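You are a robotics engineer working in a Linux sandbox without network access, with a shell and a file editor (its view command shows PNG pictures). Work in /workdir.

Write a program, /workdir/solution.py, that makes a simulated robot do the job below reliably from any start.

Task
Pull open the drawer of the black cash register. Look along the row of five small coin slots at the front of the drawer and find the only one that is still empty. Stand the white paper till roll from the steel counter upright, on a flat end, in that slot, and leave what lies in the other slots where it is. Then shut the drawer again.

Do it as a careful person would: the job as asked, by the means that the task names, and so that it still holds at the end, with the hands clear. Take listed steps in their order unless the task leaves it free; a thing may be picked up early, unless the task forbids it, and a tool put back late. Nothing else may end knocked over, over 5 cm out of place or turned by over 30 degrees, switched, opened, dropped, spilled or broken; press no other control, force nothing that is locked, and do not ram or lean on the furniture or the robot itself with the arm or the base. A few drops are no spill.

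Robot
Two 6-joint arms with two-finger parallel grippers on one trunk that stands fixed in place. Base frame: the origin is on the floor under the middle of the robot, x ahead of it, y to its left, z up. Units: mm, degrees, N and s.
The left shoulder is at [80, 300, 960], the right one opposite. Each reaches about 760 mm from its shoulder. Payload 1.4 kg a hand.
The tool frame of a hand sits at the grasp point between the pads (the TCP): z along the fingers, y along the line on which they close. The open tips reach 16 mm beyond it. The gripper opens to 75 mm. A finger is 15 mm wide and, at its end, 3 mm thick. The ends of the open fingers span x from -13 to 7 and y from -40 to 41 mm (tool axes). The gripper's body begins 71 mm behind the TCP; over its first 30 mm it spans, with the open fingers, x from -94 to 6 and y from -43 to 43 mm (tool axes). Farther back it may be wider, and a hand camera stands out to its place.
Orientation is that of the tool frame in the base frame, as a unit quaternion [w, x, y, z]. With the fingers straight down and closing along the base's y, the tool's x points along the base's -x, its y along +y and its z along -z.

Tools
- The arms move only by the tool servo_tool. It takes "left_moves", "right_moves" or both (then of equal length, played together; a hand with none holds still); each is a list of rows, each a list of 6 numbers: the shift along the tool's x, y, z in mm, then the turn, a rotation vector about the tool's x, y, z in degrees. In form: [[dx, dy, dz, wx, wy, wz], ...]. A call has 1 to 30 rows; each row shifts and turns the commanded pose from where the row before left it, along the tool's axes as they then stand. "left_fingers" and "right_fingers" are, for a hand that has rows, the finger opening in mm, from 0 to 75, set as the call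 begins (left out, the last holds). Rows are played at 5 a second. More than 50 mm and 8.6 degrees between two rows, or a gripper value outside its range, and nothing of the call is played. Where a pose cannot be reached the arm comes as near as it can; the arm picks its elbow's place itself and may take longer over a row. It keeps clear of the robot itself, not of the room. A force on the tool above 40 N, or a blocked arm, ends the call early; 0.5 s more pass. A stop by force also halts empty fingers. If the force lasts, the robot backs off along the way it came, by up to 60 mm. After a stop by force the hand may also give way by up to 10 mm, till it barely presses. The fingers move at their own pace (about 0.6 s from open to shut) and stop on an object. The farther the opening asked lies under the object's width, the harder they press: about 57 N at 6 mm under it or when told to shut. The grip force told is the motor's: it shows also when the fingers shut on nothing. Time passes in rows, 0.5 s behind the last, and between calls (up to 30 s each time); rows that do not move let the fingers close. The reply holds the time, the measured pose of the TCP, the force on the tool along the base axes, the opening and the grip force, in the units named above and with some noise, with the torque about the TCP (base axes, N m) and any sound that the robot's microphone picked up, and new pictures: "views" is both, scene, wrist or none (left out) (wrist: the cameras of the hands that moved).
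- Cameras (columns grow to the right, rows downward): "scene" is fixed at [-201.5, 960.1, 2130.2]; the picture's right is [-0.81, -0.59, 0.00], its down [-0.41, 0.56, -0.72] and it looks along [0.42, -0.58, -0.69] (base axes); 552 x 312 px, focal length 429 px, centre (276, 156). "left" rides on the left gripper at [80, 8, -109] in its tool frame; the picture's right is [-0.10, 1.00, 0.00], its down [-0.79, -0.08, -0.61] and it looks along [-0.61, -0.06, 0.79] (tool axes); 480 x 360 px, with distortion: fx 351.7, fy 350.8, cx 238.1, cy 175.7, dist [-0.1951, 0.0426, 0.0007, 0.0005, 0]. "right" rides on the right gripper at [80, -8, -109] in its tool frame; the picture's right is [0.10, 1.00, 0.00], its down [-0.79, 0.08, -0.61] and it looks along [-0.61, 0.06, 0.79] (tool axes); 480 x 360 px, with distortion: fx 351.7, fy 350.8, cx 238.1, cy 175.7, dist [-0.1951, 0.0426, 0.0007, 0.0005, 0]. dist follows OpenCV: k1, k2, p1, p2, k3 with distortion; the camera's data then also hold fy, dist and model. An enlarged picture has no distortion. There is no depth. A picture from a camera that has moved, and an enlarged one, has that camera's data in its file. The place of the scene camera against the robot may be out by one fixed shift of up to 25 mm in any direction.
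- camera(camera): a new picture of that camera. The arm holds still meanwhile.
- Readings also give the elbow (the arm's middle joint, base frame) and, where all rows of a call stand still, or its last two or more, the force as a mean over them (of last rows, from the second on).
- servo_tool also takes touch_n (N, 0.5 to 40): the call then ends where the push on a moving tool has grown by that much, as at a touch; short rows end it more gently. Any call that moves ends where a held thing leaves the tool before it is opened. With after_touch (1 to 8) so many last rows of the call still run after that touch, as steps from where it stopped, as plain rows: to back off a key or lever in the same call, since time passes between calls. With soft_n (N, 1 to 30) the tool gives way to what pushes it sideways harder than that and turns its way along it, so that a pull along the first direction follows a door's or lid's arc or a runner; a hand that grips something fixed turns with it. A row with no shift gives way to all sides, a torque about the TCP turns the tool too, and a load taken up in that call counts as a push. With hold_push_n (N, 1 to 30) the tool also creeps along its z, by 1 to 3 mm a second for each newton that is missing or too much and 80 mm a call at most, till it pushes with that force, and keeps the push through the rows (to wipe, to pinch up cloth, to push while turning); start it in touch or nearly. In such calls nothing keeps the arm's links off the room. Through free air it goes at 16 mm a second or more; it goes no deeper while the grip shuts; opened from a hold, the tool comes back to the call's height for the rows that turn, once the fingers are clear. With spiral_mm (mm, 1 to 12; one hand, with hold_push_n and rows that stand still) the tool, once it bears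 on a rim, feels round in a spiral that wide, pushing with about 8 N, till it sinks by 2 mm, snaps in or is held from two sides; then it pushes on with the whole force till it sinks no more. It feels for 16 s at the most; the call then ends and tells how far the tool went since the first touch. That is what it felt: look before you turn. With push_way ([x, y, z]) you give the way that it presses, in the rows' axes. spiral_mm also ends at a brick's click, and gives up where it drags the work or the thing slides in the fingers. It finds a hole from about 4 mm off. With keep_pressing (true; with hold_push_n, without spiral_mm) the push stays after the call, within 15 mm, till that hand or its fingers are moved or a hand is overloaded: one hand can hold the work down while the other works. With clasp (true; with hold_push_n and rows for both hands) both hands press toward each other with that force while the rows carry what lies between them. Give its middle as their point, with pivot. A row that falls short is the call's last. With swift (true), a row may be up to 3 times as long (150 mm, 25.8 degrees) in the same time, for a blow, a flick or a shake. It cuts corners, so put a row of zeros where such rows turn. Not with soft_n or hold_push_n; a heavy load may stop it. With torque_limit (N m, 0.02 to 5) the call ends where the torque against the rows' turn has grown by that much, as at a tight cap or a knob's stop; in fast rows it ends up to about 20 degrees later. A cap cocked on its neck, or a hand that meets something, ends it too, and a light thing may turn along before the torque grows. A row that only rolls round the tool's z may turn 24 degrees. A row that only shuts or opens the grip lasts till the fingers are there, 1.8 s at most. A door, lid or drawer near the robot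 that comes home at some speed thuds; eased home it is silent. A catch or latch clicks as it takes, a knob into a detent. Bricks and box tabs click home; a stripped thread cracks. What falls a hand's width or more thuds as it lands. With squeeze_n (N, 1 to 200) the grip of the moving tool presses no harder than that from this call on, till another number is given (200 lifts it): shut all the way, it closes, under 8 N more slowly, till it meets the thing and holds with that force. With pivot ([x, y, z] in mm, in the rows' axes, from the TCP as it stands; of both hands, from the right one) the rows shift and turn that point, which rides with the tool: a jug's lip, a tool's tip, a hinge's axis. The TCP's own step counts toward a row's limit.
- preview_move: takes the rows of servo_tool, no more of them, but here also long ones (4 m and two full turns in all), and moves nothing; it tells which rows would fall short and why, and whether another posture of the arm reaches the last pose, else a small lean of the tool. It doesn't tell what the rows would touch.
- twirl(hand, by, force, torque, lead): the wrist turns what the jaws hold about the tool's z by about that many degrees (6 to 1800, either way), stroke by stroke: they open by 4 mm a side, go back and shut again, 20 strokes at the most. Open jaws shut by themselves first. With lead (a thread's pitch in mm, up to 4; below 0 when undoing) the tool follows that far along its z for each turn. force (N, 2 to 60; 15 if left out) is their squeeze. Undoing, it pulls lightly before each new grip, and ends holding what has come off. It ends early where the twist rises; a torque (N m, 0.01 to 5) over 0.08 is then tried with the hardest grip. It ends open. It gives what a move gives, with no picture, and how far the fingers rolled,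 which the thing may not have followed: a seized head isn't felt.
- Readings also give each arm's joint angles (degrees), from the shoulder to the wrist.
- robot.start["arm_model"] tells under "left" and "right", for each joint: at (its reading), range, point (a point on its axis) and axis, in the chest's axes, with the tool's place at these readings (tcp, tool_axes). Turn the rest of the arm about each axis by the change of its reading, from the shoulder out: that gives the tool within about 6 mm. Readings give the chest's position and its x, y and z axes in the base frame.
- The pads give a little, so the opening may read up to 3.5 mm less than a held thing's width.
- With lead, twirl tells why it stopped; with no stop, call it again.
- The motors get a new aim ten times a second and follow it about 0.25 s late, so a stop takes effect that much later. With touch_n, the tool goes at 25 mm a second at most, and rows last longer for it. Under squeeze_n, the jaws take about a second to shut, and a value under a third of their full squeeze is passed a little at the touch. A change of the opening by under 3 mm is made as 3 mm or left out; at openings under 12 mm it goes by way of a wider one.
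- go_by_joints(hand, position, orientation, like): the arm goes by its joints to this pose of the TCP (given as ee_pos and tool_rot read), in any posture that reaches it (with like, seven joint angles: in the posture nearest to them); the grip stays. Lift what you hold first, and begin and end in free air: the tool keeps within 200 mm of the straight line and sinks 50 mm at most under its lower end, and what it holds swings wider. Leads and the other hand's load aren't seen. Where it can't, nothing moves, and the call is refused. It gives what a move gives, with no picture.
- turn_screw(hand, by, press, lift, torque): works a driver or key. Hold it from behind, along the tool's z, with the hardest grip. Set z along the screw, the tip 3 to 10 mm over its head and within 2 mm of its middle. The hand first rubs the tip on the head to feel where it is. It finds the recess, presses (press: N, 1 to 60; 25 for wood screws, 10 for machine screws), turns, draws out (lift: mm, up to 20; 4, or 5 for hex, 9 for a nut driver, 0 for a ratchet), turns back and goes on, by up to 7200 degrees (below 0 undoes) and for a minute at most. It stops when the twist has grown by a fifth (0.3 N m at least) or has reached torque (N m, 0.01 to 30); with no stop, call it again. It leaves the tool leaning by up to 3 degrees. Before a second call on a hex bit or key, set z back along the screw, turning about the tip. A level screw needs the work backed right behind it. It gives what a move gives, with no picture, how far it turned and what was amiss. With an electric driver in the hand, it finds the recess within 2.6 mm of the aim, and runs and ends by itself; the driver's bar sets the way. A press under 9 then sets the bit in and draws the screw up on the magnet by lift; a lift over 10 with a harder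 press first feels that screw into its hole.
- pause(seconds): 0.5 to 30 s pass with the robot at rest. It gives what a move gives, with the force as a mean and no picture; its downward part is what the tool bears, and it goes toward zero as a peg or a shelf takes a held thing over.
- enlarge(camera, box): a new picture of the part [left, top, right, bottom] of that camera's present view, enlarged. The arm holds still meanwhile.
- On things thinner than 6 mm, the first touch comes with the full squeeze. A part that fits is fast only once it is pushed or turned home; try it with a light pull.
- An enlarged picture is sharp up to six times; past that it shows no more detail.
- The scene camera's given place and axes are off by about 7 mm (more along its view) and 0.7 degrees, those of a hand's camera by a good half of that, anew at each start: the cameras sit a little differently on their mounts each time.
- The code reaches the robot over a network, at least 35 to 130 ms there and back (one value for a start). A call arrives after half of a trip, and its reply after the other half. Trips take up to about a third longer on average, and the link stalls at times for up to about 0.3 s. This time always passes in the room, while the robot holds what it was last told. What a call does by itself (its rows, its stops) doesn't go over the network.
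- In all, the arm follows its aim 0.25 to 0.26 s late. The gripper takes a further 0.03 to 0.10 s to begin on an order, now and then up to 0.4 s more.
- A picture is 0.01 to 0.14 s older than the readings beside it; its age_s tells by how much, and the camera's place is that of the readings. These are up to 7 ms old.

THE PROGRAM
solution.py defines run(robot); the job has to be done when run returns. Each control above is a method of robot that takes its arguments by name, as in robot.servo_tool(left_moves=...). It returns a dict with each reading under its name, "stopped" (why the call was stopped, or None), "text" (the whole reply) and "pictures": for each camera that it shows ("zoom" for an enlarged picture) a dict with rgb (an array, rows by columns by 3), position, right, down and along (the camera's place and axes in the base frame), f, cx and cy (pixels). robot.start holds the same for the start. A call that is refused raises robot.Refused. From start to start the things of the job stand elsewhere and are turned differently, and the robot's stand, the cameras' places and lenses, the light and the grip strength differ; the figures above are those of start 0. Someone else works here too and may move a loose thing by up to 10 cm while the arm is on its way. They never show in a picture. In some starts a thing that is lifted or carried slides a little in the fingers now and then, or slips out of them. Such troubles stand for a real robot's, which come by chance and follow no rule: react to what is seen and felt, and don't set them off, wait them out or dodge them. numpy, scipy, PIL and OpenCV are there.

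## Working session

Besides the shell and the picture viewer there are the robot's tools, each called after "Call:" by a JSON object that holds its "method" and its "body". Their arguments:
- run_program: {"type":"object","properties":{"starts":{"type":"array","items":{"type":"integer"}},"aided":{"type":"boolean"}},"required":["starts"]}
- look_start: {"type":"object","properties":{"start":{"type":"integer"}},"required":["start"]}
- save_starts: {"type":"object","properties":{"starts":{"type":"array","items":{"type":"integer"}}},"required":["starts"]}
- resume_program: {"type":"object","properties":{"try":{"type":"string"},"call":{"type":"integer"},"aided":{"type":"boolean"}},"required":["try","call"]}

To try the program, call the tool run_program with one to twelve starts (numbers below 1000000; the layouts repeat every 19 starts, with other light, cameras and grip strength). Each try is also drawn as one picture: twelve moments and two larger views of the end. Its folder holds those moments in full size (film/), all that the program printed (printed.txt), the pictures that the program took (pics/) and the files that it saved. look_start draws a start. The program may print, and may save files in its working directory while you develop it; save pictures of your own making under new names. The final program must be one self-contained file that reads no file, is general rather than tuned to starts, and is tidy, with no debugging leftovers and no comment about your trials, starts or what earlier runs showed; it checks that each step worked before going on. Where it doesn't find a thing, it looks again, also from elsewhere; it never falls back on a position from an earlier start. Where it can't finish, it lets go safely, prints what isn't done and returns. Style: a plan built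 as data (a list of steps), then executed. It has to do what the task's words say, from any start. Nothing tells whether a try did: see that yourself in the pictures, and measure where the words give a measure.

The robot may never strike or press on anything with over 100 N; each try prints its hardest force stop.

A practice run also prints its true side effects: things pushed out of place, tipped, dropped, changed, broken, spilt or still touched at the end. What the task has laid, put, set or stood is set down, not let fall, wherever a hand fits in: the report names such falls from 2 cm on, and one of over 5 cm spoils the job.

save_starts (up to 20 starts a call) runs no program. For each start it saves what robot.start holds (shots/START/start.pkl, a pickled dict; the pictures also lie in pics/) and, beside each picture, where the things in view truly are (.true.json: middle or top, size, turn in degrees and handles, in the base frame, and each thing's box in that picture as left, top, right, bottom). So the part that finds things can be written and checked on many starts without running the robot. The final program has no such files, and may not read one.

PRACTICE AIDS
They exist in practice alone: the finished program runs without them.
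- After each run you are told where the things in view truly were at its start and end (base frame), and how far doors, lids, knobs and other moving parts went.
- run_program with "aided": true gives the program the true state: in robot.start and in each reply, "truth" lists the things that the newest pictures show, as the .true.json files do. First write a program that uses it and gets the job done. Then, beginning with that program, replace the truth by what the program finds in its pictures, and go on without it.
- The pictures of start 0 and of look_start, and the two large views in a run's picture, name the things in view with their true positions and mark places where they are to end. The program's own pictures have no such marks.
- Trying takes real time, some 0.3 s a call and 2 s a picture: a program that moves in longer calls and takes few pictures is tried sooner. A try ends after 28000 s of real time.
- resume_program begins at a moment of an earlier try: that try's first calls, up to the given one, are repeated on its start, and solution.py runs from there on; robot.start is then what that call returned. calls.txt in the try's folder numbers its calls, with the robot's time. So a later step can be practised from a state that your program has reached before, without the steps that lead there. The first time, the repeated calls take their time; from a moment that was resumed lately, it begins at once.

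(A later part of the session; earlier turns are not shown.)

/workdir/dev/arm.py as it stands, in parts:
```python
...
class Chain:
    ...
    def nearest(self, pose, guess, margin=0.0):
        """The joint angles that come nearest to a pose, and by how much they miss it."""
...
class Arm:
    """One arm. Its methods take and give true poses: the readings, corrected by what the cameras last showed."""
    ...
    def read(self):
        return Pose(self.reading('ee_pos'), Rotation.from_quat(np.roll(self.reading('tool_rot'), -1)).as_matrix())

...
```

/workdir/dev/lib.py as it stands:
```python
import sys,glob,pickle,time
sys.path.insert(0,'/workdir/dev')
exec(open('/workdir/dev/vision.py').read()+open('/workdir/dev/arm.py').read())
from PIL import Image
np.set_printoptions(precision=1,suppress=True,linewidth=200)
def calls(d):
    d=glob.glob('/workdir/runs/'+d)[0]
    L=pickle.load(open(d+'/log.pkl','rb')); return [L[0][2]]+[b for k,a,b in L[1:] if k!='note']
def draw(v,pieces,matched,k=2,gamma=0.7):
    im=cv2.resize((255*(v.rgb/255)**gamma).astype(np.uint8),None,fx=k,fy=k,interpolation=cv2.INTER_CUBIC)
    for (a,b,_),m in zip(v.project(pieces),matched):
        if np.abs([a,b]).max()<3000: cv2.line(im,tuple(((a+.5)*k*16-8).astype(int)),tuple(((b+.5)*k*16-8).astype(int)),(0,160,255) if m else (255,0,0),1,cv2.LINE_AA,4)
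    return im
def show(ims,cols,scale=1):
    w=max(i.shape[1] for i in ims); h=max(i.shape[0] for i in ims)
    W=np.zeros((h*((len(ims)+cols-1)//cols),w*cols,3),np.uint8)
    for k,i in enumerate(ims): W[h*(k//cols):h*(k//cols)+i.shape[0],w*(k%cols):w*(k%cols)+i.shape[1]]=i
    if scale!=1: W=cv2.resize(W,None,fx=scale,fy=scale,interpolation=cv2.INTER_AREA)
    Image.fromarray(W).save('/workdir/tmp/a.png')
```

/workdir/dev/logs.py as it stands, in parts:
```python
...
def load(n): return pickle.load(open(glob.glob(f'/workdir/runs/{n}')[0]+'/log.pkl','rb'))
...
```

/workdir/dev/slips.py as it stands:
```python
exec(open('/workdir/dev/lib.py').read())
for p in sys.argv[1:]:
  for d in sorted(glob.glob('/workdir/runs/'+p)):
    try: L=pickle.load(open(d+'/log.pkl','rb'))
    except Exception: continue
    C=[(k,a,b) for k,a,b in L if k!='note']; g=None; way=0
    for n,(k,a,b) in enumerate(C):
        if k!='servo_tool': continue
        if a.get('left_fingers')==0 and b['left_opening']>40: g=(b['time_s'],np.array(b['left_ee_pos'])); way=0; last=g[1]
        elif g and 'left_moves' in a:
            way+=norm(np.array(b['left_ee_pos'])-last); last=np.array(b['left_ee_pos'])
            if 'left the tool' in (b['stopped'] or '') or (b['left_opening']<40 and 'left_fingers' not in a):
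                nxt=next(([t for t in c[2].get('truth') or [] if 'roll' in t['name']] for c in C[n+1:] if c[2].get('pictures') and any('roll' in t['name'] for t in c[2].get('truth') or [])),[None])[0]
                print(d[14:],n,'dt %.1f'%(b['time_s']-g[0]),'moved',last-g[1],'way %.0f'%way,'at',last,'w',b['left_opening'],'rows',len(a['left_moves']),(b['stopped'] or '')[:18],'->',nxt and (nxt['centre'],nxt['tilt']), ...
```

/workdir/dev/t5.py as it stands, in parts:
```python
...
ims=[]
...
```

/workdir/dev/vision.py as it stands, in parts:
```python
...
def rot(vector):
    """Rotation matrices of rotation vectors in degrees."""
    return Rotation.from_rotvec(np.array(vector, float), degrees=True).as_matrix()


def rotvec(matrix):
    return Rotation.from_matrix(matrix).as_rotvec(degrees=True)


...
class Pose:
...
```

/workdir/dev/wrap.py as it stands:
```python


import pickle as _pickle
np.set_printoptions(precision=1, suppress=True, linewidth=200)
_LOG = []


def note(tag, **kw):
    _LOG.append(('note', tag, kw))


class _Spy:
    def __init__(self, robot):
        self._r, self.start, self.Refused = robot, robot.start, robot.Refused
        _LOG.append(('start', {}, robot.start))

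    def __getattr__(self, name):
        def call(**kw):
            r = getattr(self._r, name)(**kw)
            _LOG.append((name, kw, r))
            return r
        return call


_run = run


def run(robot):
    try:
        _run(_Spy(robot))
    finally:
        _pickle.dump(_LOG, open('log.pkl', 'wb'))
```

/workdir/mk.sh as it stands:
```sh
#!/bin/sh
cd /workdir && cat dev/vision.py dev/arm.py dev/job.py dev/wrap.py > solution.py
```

View /workdir/runs/026_start104/film.png

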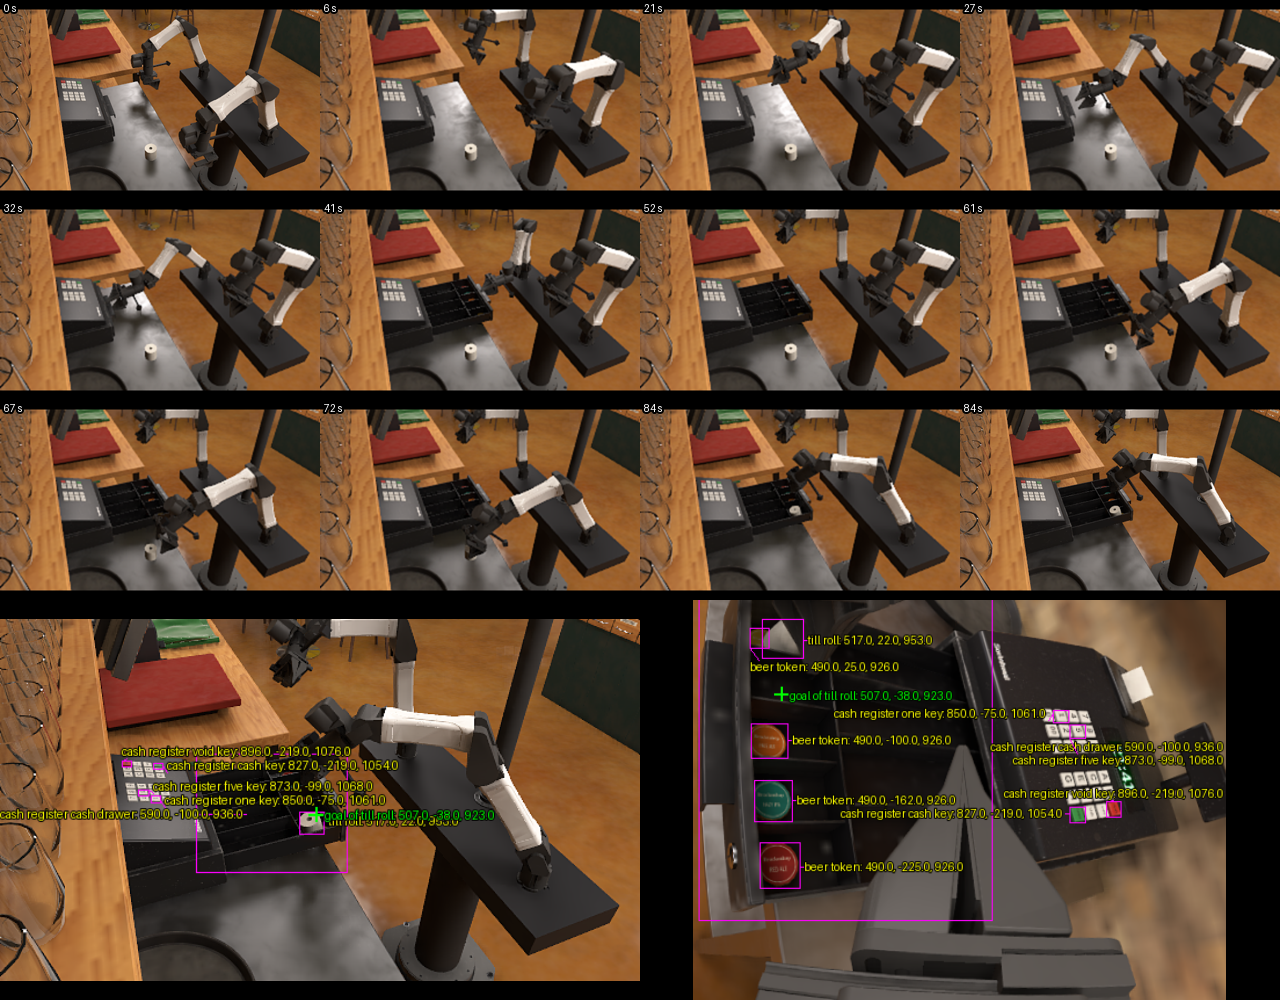

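```bash
cd /workdir && python3 - <<'E'
s=open('dev/wrap.py').read()
s=s.replace('''def note(tag, **kw):
    _LOG.append(('note', tag, kw))''','''def _plain(v):
    if isinstance(v, dict): return {k: _plain(x) for k, x in v.items()}
    if isinstance(v, tuple): return tuple(_plain(x) for x in v)
    if isinstance(v, Pose): return (v.p, v.R)
    return v


def note(tag, **kw):
    _LOG.append(('note', tag, _plain(kw)))''')
open('dev/wrap.py','w').write(s)
E
./mk.sh
```

```text
(no output)
```

Call:
{"method": "run_program", "body": {"starts": [104,117], "aided": true}}

```text
start 104: the program ran to its end; ended at 142 s after 64 calls; force stops 0; side effects: none; picture: runs/027_start104/film.png
truly, at the start (base frame, mm): cash register cash drawer middle [875.0, -100.0, 936.0], slid to 0.0 (shut 0.0, open 300.0); till roll middle [616.0, 215.0, 925.0], turned 44.0 degrees
truly, at the end (base frame, mm): cash register cash drawer middle [875.0, -100.0, 936.0], slid to -0.0 (shut 0.0, open 300.0); till roll middle [800.0, -36.0, 948.0], turned 5.0 degrees; beer token middle [775.0, -100.0, 926.0], turned 0.0 degrees; cash register one key middle [850.0, -75.0, 1061.0], slid to -0.0 (shut 0.0, open 2.0); cash register cash key middle [827.0, -219.0, 1054.0], slid to -0.0 (shut 0.0, open 2.0); cash register five key middle [873.0, -99.0, 1068.0], slid to -0.0 (shut 0.0, open 2.0); beer token middle [775.0, 25.0, 926.0], turned 0.0 degrees; cash register void key middle [896.0, -219.0, 1076.0], slid to -0.0 (shut 0.0, open 2.0)
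truly, parts that move: cash register cash drawer slides from 0 (shut) to 300 (open) mm: 0 at the start, 0 to 285.7 on the way, -0 at the end; cash register cash key slides from 0 (shut) to 2 (open) mm: -0 at the start, -0 to -0 on the way, -0 at the end; cash register one key slides from 0 (shut) to 2 (open) mm: -0 at the start, -0 to -0 on the way, -0 at the end; cash register five key slides from 0 (shut) to 2 (open) mm: -0 at the start, -0 to -0 on the way, -0 at the end; cash register void key slides from 0 (shut) to 2 (open) mm: -0 at the start, -0 to -0 on the way, -0 at the end
The roll stands in the empty slot and the drawer is shut.

start 117: the program ran to its end; ended at 139 s after 63 calls; force stops 0; side effects: none; picture: runs/027_start117/film.png
truly, at the start (base frame, mm): cash register cash drawer middle [875.0, -150.0, 936.0], slid to 0.0 (shut 0.0, open 300.0); till roll middle [666.0, 126.0, 925.0], turned -39.0 degrees
truly, at the end (base frame, mm): cash register cash drawer middle [875.0, -150.0, 936.0], slid to 0.0 (shut 0.0, open 300.0); till roll middle [803.0, -87.0, 948.0], turned -51.0 degrees; cash register one key middle [850.0, -125.0, 1061.0], slid to -0.0 (shut 0.0, open 2.0); beer token middle [805.0, -150.0, 926.0], turned 0.0 degrees; cash register five key middle [873.0, -149.0, 1068.0], slid to -0.0 (shut 0.0, open 2.0); beer token middle [805.0, -25.0, 926.0], turned 0.0 degrees; cash register cash key middle [827.0, -269.0, 1054.0], slid to -0.0 (shut 0.0, open 2.0); cash register void key middle [896.0, -269.0, 1076.0], slid to -0.0 (shut 0.0, open 2.0)
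truly, parts that move: cash register cash drawer slides from 0 (shut) to 300 (open) mm: 0 at the start, 0 to 290.7 on the way, 0 at the end; cash register cash key slides from 0 (shut) to 2 (open) mm: -0 at the start, -0 to -0 on the way, -0 at the end; cash register one key slides from 0 (shut) to 2 (open) mm: -0 at the start, -0 to -0 on the way, -0 at the end; cash register five key slides from 0 (shut) to 2 (open) mm: -0 at the start, -0 to -0 on the way, -0 at the end; cash register void key slides from 0 (shut) to 2 (open) mm: -0 at the start, -0 to -0 on the way, -0 at the end
The roll stands in the empty slot and the drawer is shut.
```

```bash
cd /workdir && python3 dev/sum.py '027*'; python3 dev/notes.py -c 027_start104 | sed -n '28,75p' | cut -c1-260; python3 dev/notes.py -oroll 027_start117
```

```text
start104 T1,59 G28,63 C47/126 p44 E-50,0,7 o(2,-7,-3|1) o(-1,-2,-1|1) D1>10,f3 R13,2 F(7,2,-1|1.00,0.75) G28,65 S14c-0
start117 T1,60 G28,64 C52/156 p36 E-40,0,9 o(-16,-3,-4|2) o(-1,-1,-1|1) D3>12,f3 R15,2 F(8,1,-1|1.00,1.00) G27,65 S14c-1
  [22] contents c=[207.   46.7 247.  125.7 180. ] 
23 left 1 54.7 [323.7, 294.9, 1132.9] [0.2, 0.2, 0.3] 75.0 [1, -11, 0, 80, 80, 84, -20] 
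  [23] roll c=[608.3 214.2 905.6] a=[ 1.2 -0.2 57.3] m=(1.00,1.00,0.57) 
24 left 14 61.5 [511.8, 235.5, 961.4] [-4.0, 1.1, -0.6] 75.0 [8, 13, 0, 102, 22, 90, 0] 
25 left 5 63.2 [515.2, 227.4, 985.4] [1.9, 0.5, -0.7] 75.0 [9, 10, 0, 102, 21, 90, 0] 
26 left 5 64.8 [511.2, 230.5, 970.9] [1.4, -1.1, 1.8] 75.0 [9, 12, 0, 102, 22, 90, 0] 
27 left 1 65.6 [511.2, 230.5, 970.8] [0.6, -1.7, 1.7] 75.0 [9, 12, 0, 102, 22, 90, 0] 
  [27] roll c=[620.2 216.8 927.8] a=[ 0.5 -0.5 57.3] m=(0.81,1.00,0.50) 
28 left 10 68.6 [574.5, 223.8, 958.0] [-5.1, 0.5, -0.9] 75.0 [9, 26, 0, 87, 23, 91, 0] 
29 left 1 69.4 [574.5, 223.8, 958.0] [-5.1, 1.2, -1.4] 75.0 [9, 26, 0, 87, 23, 91, 0] 
  [29] roll c=[621.2 216.7 925.9] a=[ 0.3 -0.1 57.3] m=(0.97,0.62,0.48) 
30 left 9 72.1 [619.7, 216.7, 921.5] [-8.2, 0.8, -1.2] 75.0 [9, 38, 0, 76, 22, 90, 0] 
31 left 4 73.8 [620.8, 216.6, 922.2] [-2.1, 0.6, 0.0] 48.5 [9, 38, 0, 76, 22, 90, -1] 
  [31] grasp w=48.50 rel=[-0.6 -0.   5.1] pitch=44.00 q=[ 8.6 37.8 75.9 22.  90.4 -0.7] e={28: (np.float64(15.97912003864736), np.float64(-80.0), np.float64(0.0), np.float64(13.57912003864736)), 32: (np.float64(13.270427601071), np.float64(-80.0), np.float64(0
32 left 7 75.8 [610.4, 219.8, 939.8] [0.5, -0.2, -3.2] 48.5 [8, 36, 0, 74, 27, 90, 0] 
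  [32] carry q=[ 8.4 35.9 74.2 27.3 90.5  0.1] e=[-4.1  2.2 -6.3] w=48.50 
  [32] entry e=(6.95,-50.00,0.00,6.74) 
33 left 9 78.3 [563.6, 120.4, 954.8] [4.1, -0.5, -0.3] 48.5 [18, 30, 0, 80, 27, 81, -9] 
  [33] carry q=[17.6 30.1 80.2 26.9 81.1 -9. ] e=[-2.1 -0.5 -2.4] w=48.50 
34 left 8 80.6 [532.9, 90.2, 1017.5] [-3.6, 1.1, -3.4] 48.5 [19, 28, 0, 69, 43, 68, -23] 
  [34] carry q=[ 18.9  28.   69.1  42.7  68.3 -22.9] e=[ 1.9 -0.8  2.3] w=48.50 
35 left 10 83.3 [516.0, -42.3, 1016.6] [-6.1, 4.6, -4.3] 48.5 [34, 40, 0, 50, 46, 78, -11] 
  [35] carry q=[ 34.4  40.1  50.5  45.7  78.5 -10.7] e=[-0.5  0.4  1.4] w=48.50 
36 right 1 84.1 [472.4, -246.1, 1200.1] [-2.3, 1.2, -0.5] 0.0 [-16, 8, 0, 81, 51, 28, 97] 
  [37] observed c=[ 1.2 -6.4 68. ] d=[ 1.6 -6.8 -3.4] a=[-0.3 -0.6 57.3] m=(0.66,0.12,0.42) {'dr': 285.6, 'roll': ([511.0, -44.0, 1017.0], 0)}
  [37] entry e=(6.62,-50.00,0.00,6.62) 
38 left 6 86.7 [514.7, -36.0, 992.5] [-0.9, -0.8, 0.5] 48.5 [34, 38, 0, 59, 40, 78, -11] 
  [38] carry q=[ 33.6  38.   59.4  39.5  77.6 -10.8] e=[-0.1 -0.2 -3.1] w=48.50 
39 right 1 87.5 [472.5, -246.1, 1200.2] [-1.4, 1.8, -1.8] 0.0 [-16, 8, 0, 81, 51, 28, 97] 
  [40] observed c=[-0.8 -1.8 43.4] d=[-0.6 -1.7 -0.5] a=[ 0.8 -0.1 57.3] m=(0.66,0.25,0.44) {'dr': 285.6, 'roll': ([509.0, -40.0, 993.0], 1)}
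41 left 9 90.5 [516.0, -33.2, 972.6] [5.5, -3.8, 0.5] 48.5 [33, 37, 0, 66, 33, 78, -11] 
  [41] carry q=[ 33.4  36.8  66.2  33.3  77.8 -11.2] e=[ 0.6  1.  -0.5] w=48.50 
  [41] down h=[ 0.6  1.  23.5] f=[ 5.5 -3.8  0.5] up=24 
42 left 9 92.9 [519.4, -35.0, 959.5] [2.5, 0.2, 3.4] 48.5 [34, 37, 0, 70, 28, 78, -11] 
  [42] carry q=[ 33.5  36.5  70.4  27.9  78.  -11.2] e=[ 4.  -0.8  9.8] w=48.50 
  [42] down h=[ 4.1 -0.9 10.4] f=[2.5 0.2 3.4] up=0.62 
43 right 1 93.8 [472.4, -246.2, 1200.3] [-1.2, 1.8, -1.3] 0.0 [-16, 8, 0, 81, 51, 28, 97] 
  [43] release s=0 
44 left 2 94.8 [520.1, -34.7, 960.2] [1.8, -0.9, 0.0] 48.5 [33, 37, 0, 70, 28, 78, -11] 
45 left 4 96.4 [522.0, -32.2, 961.4] [-1.3, 1.9, -0.8] 59.3 [33, 36, 0, 70, 28, 78, -11] 
46 left 8 98.7 [516.1, -28.1, 1001.2] [-0.3, 0.3, -3.4] 59.3 [33, 34, 0, 66, 34, 78, -12] 
47 left 7 100.8 [486.9, 0.4, 1048.4] [3.0, -1.2, -0.8] 59.3 [32, 25, 0, 68, 41, 77, -12] 
48 left 2 101.8 [484.9, -0.4, 1047.4] [-2.3, 1.5, -2.0] 59.3 [32, 25, 0, 68, 41, 77, -12] 
49 left 4 103.2 [484.9, -0.4, 1047.5] [-1.9, -0.1, -1.3] 59.3 [32, 25, 0, 68, 41, 77, -12] 
50 left 8 105.5 [478.8, 5.7, 1088.8] [-3.4, 1.7, -2.9] 59.3 [32, 25, 0, 59, 50, 76, -13] 
51 left 7 107.5 [453.2, 37.0, 1135.8] [0.0, -2.0, -2.6] 59.3 [30, 21, 0, 53, 61, 75, -14] 
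52 left 15 111.2 [322.5, 294.2, 1128.0] [1.4, -0.3, 1.7] 75.0 [1, -11, 0, 82, 80, 85, -20] 
53 right 1 112.1 [472.5, -246.3, 1200.4] [-1.1, 1.0, -1.5] 0.0 [-16, 8, 0, 81, 51, 28, 97] 
== 027_start117
  [23] roll c=[638.3 118.6 876.5] a=[ 2.9 -2.5 57.2] m=(1.00,1.00,0.53) 
  [26] roll c=[672.9 126.3 935. ] a=[ 7.5 -4.7 56.6] m=(0.62,0.00,0.45) 
  [28] roll c=[684.2 127.2 913.8] a=[-7.2  1.9 56.8] m=(0.66,0.88,0.43) 
```

```bash
cd /workdir && cat > dev/sag.py <<'E'
exec(open('/workdir/dev/lib.py').read())
L=pickle.load(open(glob.glob('runs/'+sys.argv[1])[0]+'/log.pkl','rb')); st=L[0][2]
class R: start=st
side=sys.argv[2]; h=Arm(R,side); aim=h.read; n=0
for k,a,b in L[1:]:
    if k=='note': continue
    n+=1
    if side+'_moves' in a:
        for r in a[side+'_moves']: aim=Pose(aim(r[:3]),aim.R@rot(r[3:]))
        h.reply=b; q=h.joints
        print(n,len(a[side+'_moves']),aim.p-h.read.p,rotvec(aim.R@h.read.R.T),h.chain.nearest(aim,q)[0]-q,(b['stopped'] or '')[:30])
        if b['stopped'] or 'soft_n' in a: aim=h.read
E
python3 dev/sag.py 027_start104 left; cat > dev/v9.py <<'E'
exec(open('/workdir/dev/lib.py').read())
L=pickle.load(open('runs/027_start117/log.pkl','rb')); ims=[]
class R: start=L[0][2]
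for k,a,b in L[1:]:
    if k!='note' and 'left' in b.get('pictures',{}): ims.append(b['pictures']['left']['rgb'])
show(ims,3,1)
E
python3 dev/v9.py
```

```text
1 10 [-1.2  0.5  6.7] [-0.1 -0.9  0. ] [-0.1 -0.8 -0.6  0.4 -0.1 -0.1] 
3 9 [-2.3 -1.1  4.1] [-0.1 -0.5 -0.7] [ 0.  -0.3 -0.7  0.6 -0.4 -0.5] 
23 1 [-1.8 -1.3  2.8] [-0.2 -0.3 -0.6] [ 0.  -0.3 -0.4  0.4 -0.5 -0.4] 
24 14 [-0.1 -5.7  2.6] [-0.2 -0.8 -0.3] [ 0.7 -0.5  0.4 -0.7  0.2  0.4] 
25 5 [-0.  -5.4 11.5] [-0.6 -1.4 -0.8] [ 0.5 -1.1 -0.5  0.1 -0.5  0. ] 
26 5 [-3.2 -3.4 -1.2] [-0.1  0.6 -0.9] [ 0.3 -0.1  0.1  0.6 -0.5 -0.3] 
27 1 [-3.2 -3.4 -1.1] [-0.1  0.6 -0.9] [ 0.3 -0.1  0.1  0.6 -0.5 -0.3] 
28 10 [-0.5 -3.7  1.4] [-0.  -0.  -0.3] [ 0.4 -0.1 -0.2  0.3  0.   0.1] 
29 1 [-0.5 -3.7  1.4] [-0.  -0.  -0.3] [ 0.4 -0.1 -0.2  0.3  0.   0.1] 
30 9 [ 1.6 -5.3  2.8] [-0.4 -0.4 -1. ] [ 0.3  0.1 -0.6  0.  -0.7 -0.2] 
31 4 [ 0.5 -5.2  2.1] [-0.4 -0.2 -0.9] [ 0.3 -0.  -0.3 -0.  -0.7 -0.1] 
32 7 [ 2.3 -5.9 20.8] [-0.6 -2.2 -0.4] [ 0.5 -1.6 -1.   0.3 -0.2  0.2] 
33 9 [-3.2 -8.2 14.7] [-0.6 -1.7 -1.5] [ 0.8 -1.8  0.3 -0.3 -0.5 -0.5] 
34 8 [-3.  -7.9 13.5] [-0.8 -1.8 -1.5] [ 0.8 -1.2 -0.4 -0.2 -0.6 -0.5] 
35 10 [-3.  -7.   5.5] [-0.3 -0.6 -0.5] [ 0.8  0.2 -1.3  0.5  0.3  0.1] 
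38 6 [-2.8 -4.5 17.1] [-1.6 -1.8 -0.9] [ 0.4 -1.9  0.6 -1.  -0.6 -0.1] 
41 9 [-1.3 -3.8 17.3] [-1.  -2.3 -0.6] [ 0.5 -1.9  0.5 -1.   0.2 -0.4] 
42 9 [-6.6 -5.6 -6.7] [ 0.3  0.3 -1.1] [ 0.8  0.   1.2 -0.8 -0.2 -0.2] 
44 2 [-3.1 -7.4 12.9] [-1.1 -1.4 -1. ] [ 0.7 -1.2 -0.  -0.6 -0.2 -0.1] 
45 4 [-5.  -9.9 11.7] [-1.2 -1.2 -1.1] [ 1.  -1.1 -0.  -0.6 -0.3  0.2] 
46 8 [-5.7 -5.  17. ] [-0.9 -1.3 -1.3] [ 0.6 -1.5 -0.6  0.6 -0.5 -0.4] 
47 7 [-5.8 -1.3 12.7] [-0.6 -0.9 -0.9] [ 0.4 -1.4 -0.3  0.7 -0.4 -0.4] 
48 2 [-4.3 -4.5  7.1] [-0.5 -0.6 -0.8] [ 0.6 -0.6 -0.3  0.2 -0.2 -0.1] 
49 4 [-4.3 -4.5  7. ] [-0.5 -0.6 -0.8] [ 0.6 -0.6 -0.3  0.2 -0.2 -0.1] 
50 8 [-4.2 -2.1  1.4] [ 0.1  0.  -0.7] [ 0.4 -0.3  0.1  0.4 -0.2 -0.3] 
51 7 [-7.4 -1.2 12.2] [-0.8 -1.3 -1. ] [ 0.5 -1.6  0.   0.1 -0.4 -0.3] 
52 15 [-4.6  0.1  2.3] [ 0.1 -0.2 -0.6] [-0.1 -0.7 -0.   0.6 -0.3 -0.6] 
```

View /workdir/tmp/a.png

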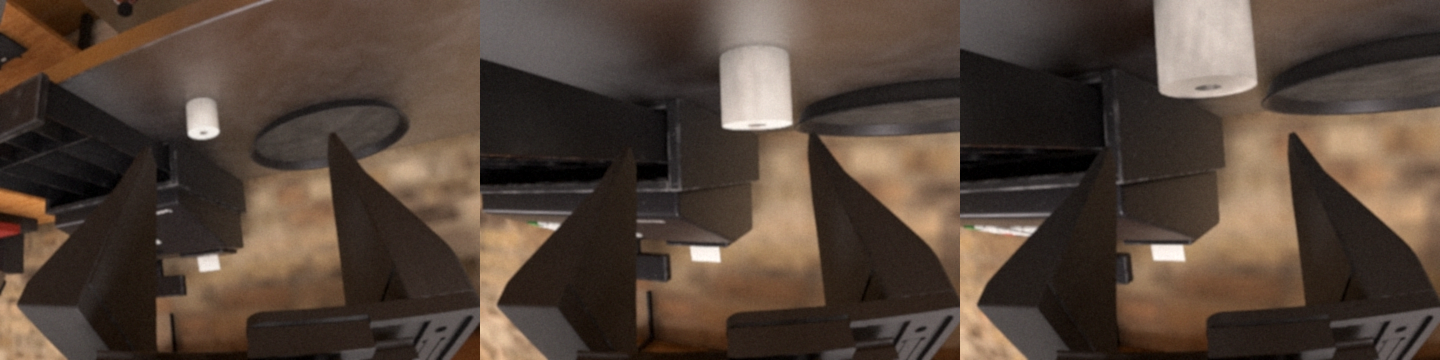

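```bash
cd /workdir && cat > solution.py <<'E'
def run(robot):
    s = robot.start
    print(s.get('stopped')); print(s['text'][:900])
    r = robot.pause(seconds=0.5); print(r['left_ee_pos'], r['left_opening'])
E
head -5 runs/026_start104/calls.txt
```

```text
1 3.2 s servo_tool
2 5.9 s servo_tool
3 8.4 s servo_tool
4 14.8 s servo_tool
5 15.6 s servo_tool
```

Call:
{"method": "resume_program", "body": {"try": "026_start104", "call": 34, "aided": true}}

```text
start 104: the program ran to its end; ended at 83 s after 1 calls; force stops 0; side effects: till roll tipped; till roll is still touched; picture: runs/028_start104/film.png
truly, at the start (base frame, mm): cash register cash drawer middle [875.0, -100.0, 936.0], slid to 0.0 (shut 0.0, open 300.0); till roll middle [616.0, 215.0, 925.0], turned 44.0 degrees
truly, at the end (base frame, mm): cash register cash drawer middle [590.0, -100.0, 936.0], slid to 285.2 (shut 0.0, open 300.0); till roll middle [535.0, 74.0, 992.0], turned 30.0 degrees; second cash register coin slot top [507.0, -38.0, 923.0], turned -90.0 degrees; beer token middle [490.0, 25.0, 926.0], turned 0.0 degrees; beer token middle [490.0, -100.0, 926.0], turned 0.0 degrees; beer token middle [490.0, -162.0, 926.0], turned 0.0 degrees; beer token middle [490.0, -225.0, 926.0], turned 0.0 degrees; cash register one key middle [850.0, -75.0, 1061.0], slid to -0.0 (shut 0.0, open 2.0); cash register five key middle [873.0, -99.0, 1068.0], slid to -0.0 (shut 0.0, open 2.0); cash register cash key middle [827.0, -219.0, 1054.0], slid to -0.0 (shut 0.0, open 2.0)
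truly, parts that move: cash register cash drawer slides from 0 (shut) to 300 (open) mm: 0 at the start, 0 to 285.4 on the way, 285.2 at the end; cash register cash key slides from 0 (shut) to 2 (open) mm: -0 at the start, -0 to -0 on the way, -0 at the end; cash register one key slides from 0 (shut) to 2 (open) mm: -0 at the start, -0 to -0 on the way, -0 at the end; cash register five key slides from 0 (shut) to 2 (open) mm: -0 at the start, -0 to -0 on the way, -0 at the end; cash register void key slides from 0 (shut) to 2 (open) mm: -0 at the start, -0 to -0 on the way, -0 at the end
None
time_s: 82.0
left_ee_pos: [542.6, 54.7, 1012.9]
left_tool_rot: [0.317, 0.369, 0.874, -0.01]
left_contact_force: [-4.0, 19.9, -0.2]
left_ft_torque: [0.59, 0.02, -0.43]
left_opening: 45.2
left_grip_force: 59.2
left_joint angles: [29.2, 39.4, 0.0, 49.2, 54.6, 92.7, -17.5]
left_elbow: [224.0, 208.9, 1164.1]
right_ee_pos: [472.2, -244.9, 1198.6]
right_tool_rot: [-0.09, 0.577, 0.591, 0.556]
right_contact_force: [-2.0, 1.8, -2.4]
right_ft_torque: [-0.01, -0.01, -0.05]
right_opening: 0.0
right_grip_force: 40.3
right_joint angles: [-16.1, 8.5, 0.0, 80.9, 50.8, 28.4, 96.8]
right_elbow: [116.9, -316.2, 1220.9]
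left joints allow a turn about the tool's z of: [110.0, -130.0]
chest position: [0.2, 0.3, 960.1]
chest axes: [[1.0, 0.0, 0.0], [0.0, 1.0, -0.0004], [0.0, 0.0004, 1.0]]
[542.6, 54.6, 1013.0] 45.2
```

Call:
{"method": "resume_program", "body": {"try": "026_start104", "call": 33, "aided": true}}

```text
start 104: the program ran to its end; ended at 81 s after 1 calls; force stops 0; side effects: till roll is still touched; picture: runs/029_start104/film.png
truly, at the start (base frame, mm): cash register cash drawer middle [875.0, -100.0, 936.0], slid to 0.0 (shut 0.0, open 300.0); till roll middle [616.0, 215.0, 925.0], turned 44.0 degrees
truly, at the end (base frame, mm): cash register cash drawer middle [590.0, -100.0, 936.0], slid to 285.3 (shut 0.0, open 300.0); till roll middle [527.0, 91.0, 985.0], turned 18.0 degrees; second cash register coin slot top [507.0, -38.0, 923.0], turned -90.0 degrees; beer token middle [490.0, 25.0, 926.0], turned 0.0 degrees; beer token middle [490.0, -100.0, 926.0], turned 0.0 degrees; beer token middle [490.0, -162.0, 926.0], turned 0.0 degrees; beer token middle [490.0, -225.0, 926.0], turned 0.0 degrees; cash register one key middle [850.0, -75.0, 1061.0], slid to -0.0 (shut 0.0, open 2.0); cash register cash key middle [827.0, -219.0, 1054.0], slid to -0.0 (shut 0.0, open 2.0); cash register five key middle [873.0, -99.0, 1068.0], slid to -0.0 (shut 0.0, open 2.0)
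truly, parts that move: cash register cash drawer slides from 0 (shut) to 300 (open) mm: 0 at the start, 0 to 285.4 on the way, 285.3 at the end; cash register cash key slides from 0 (shut) to 2 (open) mm: -0 at the start, -0 to -0 on the way, -0 at the end; cash register one key slides from 0 (shut) to 2 (open) mm: -0 at the start, -0 to -0 on the way, -0 at the end; cash register five key slides from 0 (shut) to 2 (open) mm: -0 at the start, -0 to -0 on the way, -0 at the end; cash register void key slides from 0 (shut) to 2 (open) mm: -0 at the start, -0 to -0 on the way, -0 at the end
None
time_s: 79.4
left_ee_pos: [530.5, 91.9, 1014.4]
left_tool_rot: [0.34, 0.39, 0.84, -0.165]
left_contact_force: [-3.8, 2.6, -3.4]
left_ft_torque: [0.0, -0.07, 0.06]
left_opening: 45.2
left_grip_force: 59.2
left_joint angles: [18.8, 27.8, 0.0, 69.6, 43.0, 68.2, -23.2]
left_elbow: [196.0, 253.9, 1194.1]
right_ee_pos: [472.2, -244.8, 1198.6]
right_tool_rot: [-0.09, 0.577, 0.591, 0.556]
right_contact_force: [-2.1, 1.9, -2.5]
right_ft_torque: [-0.01, -0.01, -0.05]
right_opening: 0.0
right_grip_force: 40.3
right_joint angles: [-16.1, 8.5, 0.0, 80.9, 50.8, 28.4, 96.8]
right_elbow: [116.9, -316.2, 1220.9]
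left joints allow a turn about the tool's z of: [90.0, -140.0]
chest position: [0.2, -0.1, 960.1]
chest axes: [[1.0, 0.0, 0.0], [0.0, 1.0, 0.0], [0.0, 0.0, 1.0]]
[530.5, 91.8, 1014.4] 45.2
```

Call:
{"method": "resume_program", "body": {"try": "026_start104", "call": 32, "aided": true}}

```text
start 104: the program ran to its end; ended at 78 s after 1 calls; force stops 0; side effects: till roll is still touched; picture: runs/030_start104/film.png
truly, at the start (base frame, mm): cash register cash drawer middle [875.0, -100.0, 936.0], slid to 0.0 (shut 0.0, open 300.0); till roll middle [616.0, 215.0, 925.0], turned 44.0 degrees
truly, at the end (base frame, mm): cash register cash drawer middle [590.0, -100.0, 936.0], slid to 285.3 (shut 0.0, open 300.0); till roll middle [560.0, 125.0, 925.0], turned 38.0 degrees; second cash register coin slot top [507.0, -38.0, 923.0], turned -90.0 degrees; beer token middle [490.0, 25.0, 926.0], turned 0.0 degrees; beer token middle [490.0, -100.0, 926.0], turned 0.0 degrees; beer token middle [490.0, -225.0, 926.0], turned 0.0 degrees; beer token middle [490.0, -162.0, 926.0], turned 0.0 degrees; cash register one key middle [850.0, -75.0, 1061.0], slid to -0.0 (shut 0.0, open 2.0); cash register cash key middle [827.0, -219.0, 1054.0], slid to -0.0 (shut 0.0, open 2.0); cash register five key middle [873.0, -99.0, 1068.0], slid to -0.0 (shut 0.0, open 2.0); round tray middle [930.0, 350.0, 912.0], turned 0.0 degrees
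truly, parts that move: cash register cash drawer slides from 0 (shut) to 300 (open) mm: 0 at the start, 0 to 285.4 on the way, 285.3 at the end; cash register cash key slides from 0 (shut) to 2 (open) mm: -0 at the start, -0 to -0 on the way, -0 at the end; cash register one key slides from 0 (shut) to 2 (open) mm: -0 at the start, -0 to -0 on the way, -0 at the end; cash register five key slides from 0 (shut) to 2 (open) mm: -0 at the start, -0 to -0 on the way, -0 at the end; cash register void key slides from 0 (shut) to 2 (open) mm: -0 at the start, -0 to -0 on the way, -0 at the end
None
time_s: 77.1
left_ee_pos: [564.9, 124.8, 952.9]
left_tool_rot: [0.362, 0.239, 0.896, -0.093]
left_contact_force: [0.7, 1.7, -2.4]
left_ft_torque: [-0.02, -0.13, 0.04]
left_opening: 45.2
left_grip_force: 59.2
left_joint angles: [17.3, 29.8, 0.0, 81.1, 25.8, 81.6, -9.3]
left_elbow: [204.0, 254.9, 1189.1]
right_ee_pos: [472.2, -244.8, 1198.5]
right_tool_rot: [-0.09, 0.577, 0.591, 0.556]
right_contact_force: [-2.2, 2.0, -2.7]
right_ft_torque: [-0.01, -0.01, -0.05]
right_opening: 0.0
right_grip_force: 40.3
right_joint angles: [-16.1, 8.5, 0.0, 80.9, 50.8, 28.4, 96.9]
right_elbow: [116.9, -316.2, 1220.9]
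left joints allow a turn about the tool's z of: [110.0, -130.0]
chest position: [0.2, -0.1, 960.1]
chest axes: [[1.0, 0.0, 0.0], [0.0, 1.0, 0.0], [0.0, 0.0, 1.0]]
[564.8, 124.7, 953.1] 45.2
```

```bash
cd /workdir && ./mk.sh && python3 dev/slips.py '02[1-5]*' | cut -c1-190
```

```text
021_start103 31 dt 2.6 moved [-8.5  4.5 18.7] way 21 at [563.9 174.8 974.8] w 0.0 rows 7 stopped in row 7 ( -> ([561.0, 173.0, 925.0], 0) []
022_start117 32 dt 4.6 moved [-83.9  -3.2  94.4] way 128 at [ 590.5  126.3 1025. ] w 0.0 rows 9 stopped in row 7 ( -> ([619.0, 119.0, 925.0], 0) []
022_start117 48 dt 7.4 moved [-114.8 -146.9  106.5] way 275 at [ 512.9  -24.9 1037.1] w 0.0 rows 15 stopped in row 10  -> ([514.0, -26.0, 969.0], 54) []
022_start132 31 dt 2.2 moved [-6.3  1.1 24.2] way 25 at [602.3 195.7 968.4] w 0.0 rows 7 stopped in row 7 ( -> ([595.0, 195.0, 925.0], 0) []
024_start103 321 dt 5.9 moved [-48.4  87.   35.4] way 116 at [571.5 244.1 990.8] w 0.0 rows 8 stopped in row 8 ( -> ([575.0, 242.0, 925.0], 0) []
024_start104 63 dt 2.4 moved [-4.7  0.6 24.7] way 25 at [621.8 215.1 963.3] w 33.8 rows 7 stopped in row 7 ( -> ([615.0, 213.0, 925.0], 0) []
024_start104 134 dt 7.7 moved [ 1.2  1.6 41.4] way 222 at [638.6 215.8 972.7] w 0.0 rows 8 stopped in row 8 ( -> ([639.0, 226.0, 925.0], 0) []
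024_start104 205 dt 5.5 moved [-46.6  88.7  33.7] way 115 at [604.6 309.5 974.3] w 0.0 rows 8 stopped in row 7 ( -> ([621.0, 272.0, 925.0], 0) []
024_start104 270 dt 5.9 moved [-50.6  88.4  30.5] way 125 at [575.7 362.3 962.3] w 28.1 rows 8 stopped in row 8 ( -> ([579.0, 355.0, 925.0], 0) []
024_start104 289 dt 5.4 moved [-44.7  85.6  33.6] way 122 at [537.7 443.3 973.9] w 0.0 rows 8 stopped in row 7 ( -> ([547.0, 409.0, 925.0], 0) []
024_start104 327 dt 4.8 moved [-38.8  69.   32. ] way 101 at [518.1 478.7 972.8] w 34.3 rows 8 stopped in row 5 ( -> ([540.0, 429.0, 925.0], 0) []
024_start106 17 dt 5.8 moved [-49.6  90.4  33. ] way 121 at [511.7 315.5 971.8] w 0.0 rows 8 stopped in row 8 ( -> ([516.0, 308.0, 925.0], 0) []
024_start106 136 dt 5.4 moved [-47.9  90.6  33.7] way 121 at [494.9 401.8 963.9] w 0.0 rows 8 stopped in row 8 ( -> ([505.0, 382.0, 925.0], 0) []
024_start106 204 dt 2.1 moved [-5.9 -3.4 25.4] way 26 at [512.5 384.9 963.5] w 0.0 rows 7 stopped in row 6 ( -> ([510.0, 382.0, 925.0], 0) []
024_start106 244 dt 3.1 moved [-7.1  0.5 27.7] way 29 at [510.  379.8 966.5] w 18.0 rows 7 stopped in row 7 ( -> ([505.0, 379.0, 925.0], 0) []
024_start117 146 dt 17.5 moved [-4.3 -1.8 47.4] way 472 at [673.9 125.7 978.4] w 0.0 rows 14 stopped in row 12  -> ([712.0, 107.0, 925.0], 0) []
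024_start132 71 dt 6.3 moved [-47.3  87.4  33.4] way 122 at [561.  286.5 972.3] w 31.0 rows 8 stopped in row 8 ( -> ([568.0, 277.0, 925.0], 0) []
024_start132 161 dt 2.2 moved [-4.3  0.8 27.6] way 28 at [588.7 281.4 969.3] w 38.4 rows 7 stopped in row 7 ( -> ([587.0, 282.0, 925.0], 0) []
025_start100 159 dt 2.1 moved [-6.4 -0.2 24.1] way 25 at [544.1 279.9 976.9] w 0.0 rows 7 stopped in row 6 ( -> ([541.0, 280.0, 925.0], 0) []
025_start100 221 dt 5.3 moved [ 43.1 -76.4  38.4] way 113 at [597.4 205.1 990. ] w 0.0 rows 8 stopped in row 7 ( -> ([582.0, 234.0, 925.0], 0) []
025_start100 362 dt 4.8 moved [ 43.6 -75.1  39.3] way 113 at [595.9 205.  990.6] w 0.0 rows 8 stopped in row 7 ( -> ([576.0, 238.0, 925.0], 0) []
025_start104 45 dt 6.4 moved [ 50.4 -79.4  37.4] way 125 at [598.6 200.1 967.9] w 0.0 rows 8 stopped in row 8 ( -> ([597.0, 201.0, 925.0], 0) []
025_start104 179 dt 5.4 moved [ 45.6 -82.7  40.2] way 123 at [596.9 200.1 972.1] w 0.0 rows 8 stopped in row 8 ( -> ([595.0, 203.0, 925.0], 0) []
025_start104 360 dt 5.4 moved [ 49.4 -82.3  36.8] way 127 at [600.6 197.7 974.9] w 0.0 rows 8 stopped in row 8 ( -> ([601.0, 201.0, 925.0], 0) []
025_start104 425 dt 1.8 moved [-6.1  0.4 26.2] way 27 at [547.5 282.2 966.6] w 0.0 rows 7 stopped in row 7 ( -> ([544.0, 282.0, 925.0], 0) []
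025_start111 17 dt 5.2 moved [-37.3 -50.3  34.3] way 79 at [605.3 209.5 979.2] w 0.0 rows 7 stopped in row 5 ( -> ([619.0, 239.0, 925.0], 0) []
025_start114 227 dt 5.7 moved [ 53.8 -77.   38. ] way 127 at [601.6 200.  991.3] w 0.0 rows 9 stopped in row 8 ( -> ([585.0, 224.0, 925.0], 0) []
025_start114 287 dt 2.1 moved [-7.3 -0.1 22.4] way 24 at [549.1 277.7 973.3] w 36.5 rows 7  -> ([550.0, 279.0, 925.0], 0) []
025_start114 302 dt 5.8 moved [ 50.8 -73.6  40.3] way 121 at [599.  201.4 985. ] w 0.0 rows 8 stopped in row 8 ( -> ([601.0, 208.0, 925.0], 0) []
025_start114 432 dt 5.2 moved [ 52.2 -81.7  40.5] way 124 at [597.7 199.8 984.6] w 0.0 rows 8 stopped in row 8 ( -> ([591.0, 220.0, 925.0], 0) []
025_start116 48 dt 5.3 moved [ 41.6 -74.5  38.8] way 110 at [593.3 210.9 973.8] w 0.0 rows 8 stopped in row 6 ( -> ([575.0, 237.0, 925.0], 0) []
```

```bash
cd /workdir && cat > solution.py <<'E'
def run(robot):
    r = robot.pause(seconds=2); print(r['left_ee_pos'], r['left_opening'])
E
```

```text
(no output)
```

Call:
{"method": "resume_program", "body": {"try": "022_start117", "call": 34}}

```text
start 117: the program ran to its end; ended at 82 s after 1 calls; force stops 0; side effects: till roll was dropped, not set down; till roll was let fall 6 cm into its place; picture: runs/031_start117/film.png
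truly, at the start (base frame, mm): cash register cash drawer middle [875.0, -150.0, 936.0], slid to 0.0 (shut 0.0, open 300.0); till roll middle [666.0, 126.0, 925.0], turned -39.0 degrees
truly, at the end (base frame, mm): cash register cash drawer middle [584.0, -150.0, 936.0], slid to 290.8 (shut 0.0, open 300.0); till roll middle [619.0, 119.0, 925.0], turned -35.0 degrees; second cash register coin slot top [502.0, -88.0, 923.0], turned -90.0 degrees; beer token middle [514.0, -25.0, 926.0], turned 0.0 degrees; beer token middle [514.0, -275.0, 926.0], turned 0.0 degrees; beer token middle [514.0, -212.0, 926.0], turned 0.0 degrees; beer token middle [514.0, -150.0, 926.0], turned 0.0 degrees; cash register one key middle [850.0, -125.0, 1061.0], slid to -0.0 (shut 0.0, open 2.0); cash register cash key middle [827.0, -269.0, 1054.0], slid to -0.0 (shut 0.0, open 2.0); cash register five key middle [873.0, -149.0, 1068.0], slid to -0.0 (shut 0.0, open 2.0); round tray middle [930.0, 300.0, 912.0], turned 0.0 degrees; cash register void key middle [896.0, -269.0, 1076.0], slid to -0.0 (shut 0.0, open 2.0)
truly, parts that move: cash register cash drawer slides from 0 (shut) to 300 (open) mm: 0 at the start, 0 to 290.8 on the way, 290.8 at the end; cash register cash key slides from 0 (shut) to 2 (open) mm: -0 at the start, -0 to -0 on the way, -0 at the end; cash register one key slides from 0 (shut) to 2 (open) mm: -0 at the start, -0 to -0 on the way, -0 at the end; cash register five key slides from 0 (shut) to 2 (open) mm: -0 at the start, -0 to -0 on the way, -0 at the end; cash register void key slides from 0 (shut) to 2 (open) mm: -0 at the start, -0 to -0 on the way, -0 at the end
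[586.2, 127.9, 1049.7] 58.0
```

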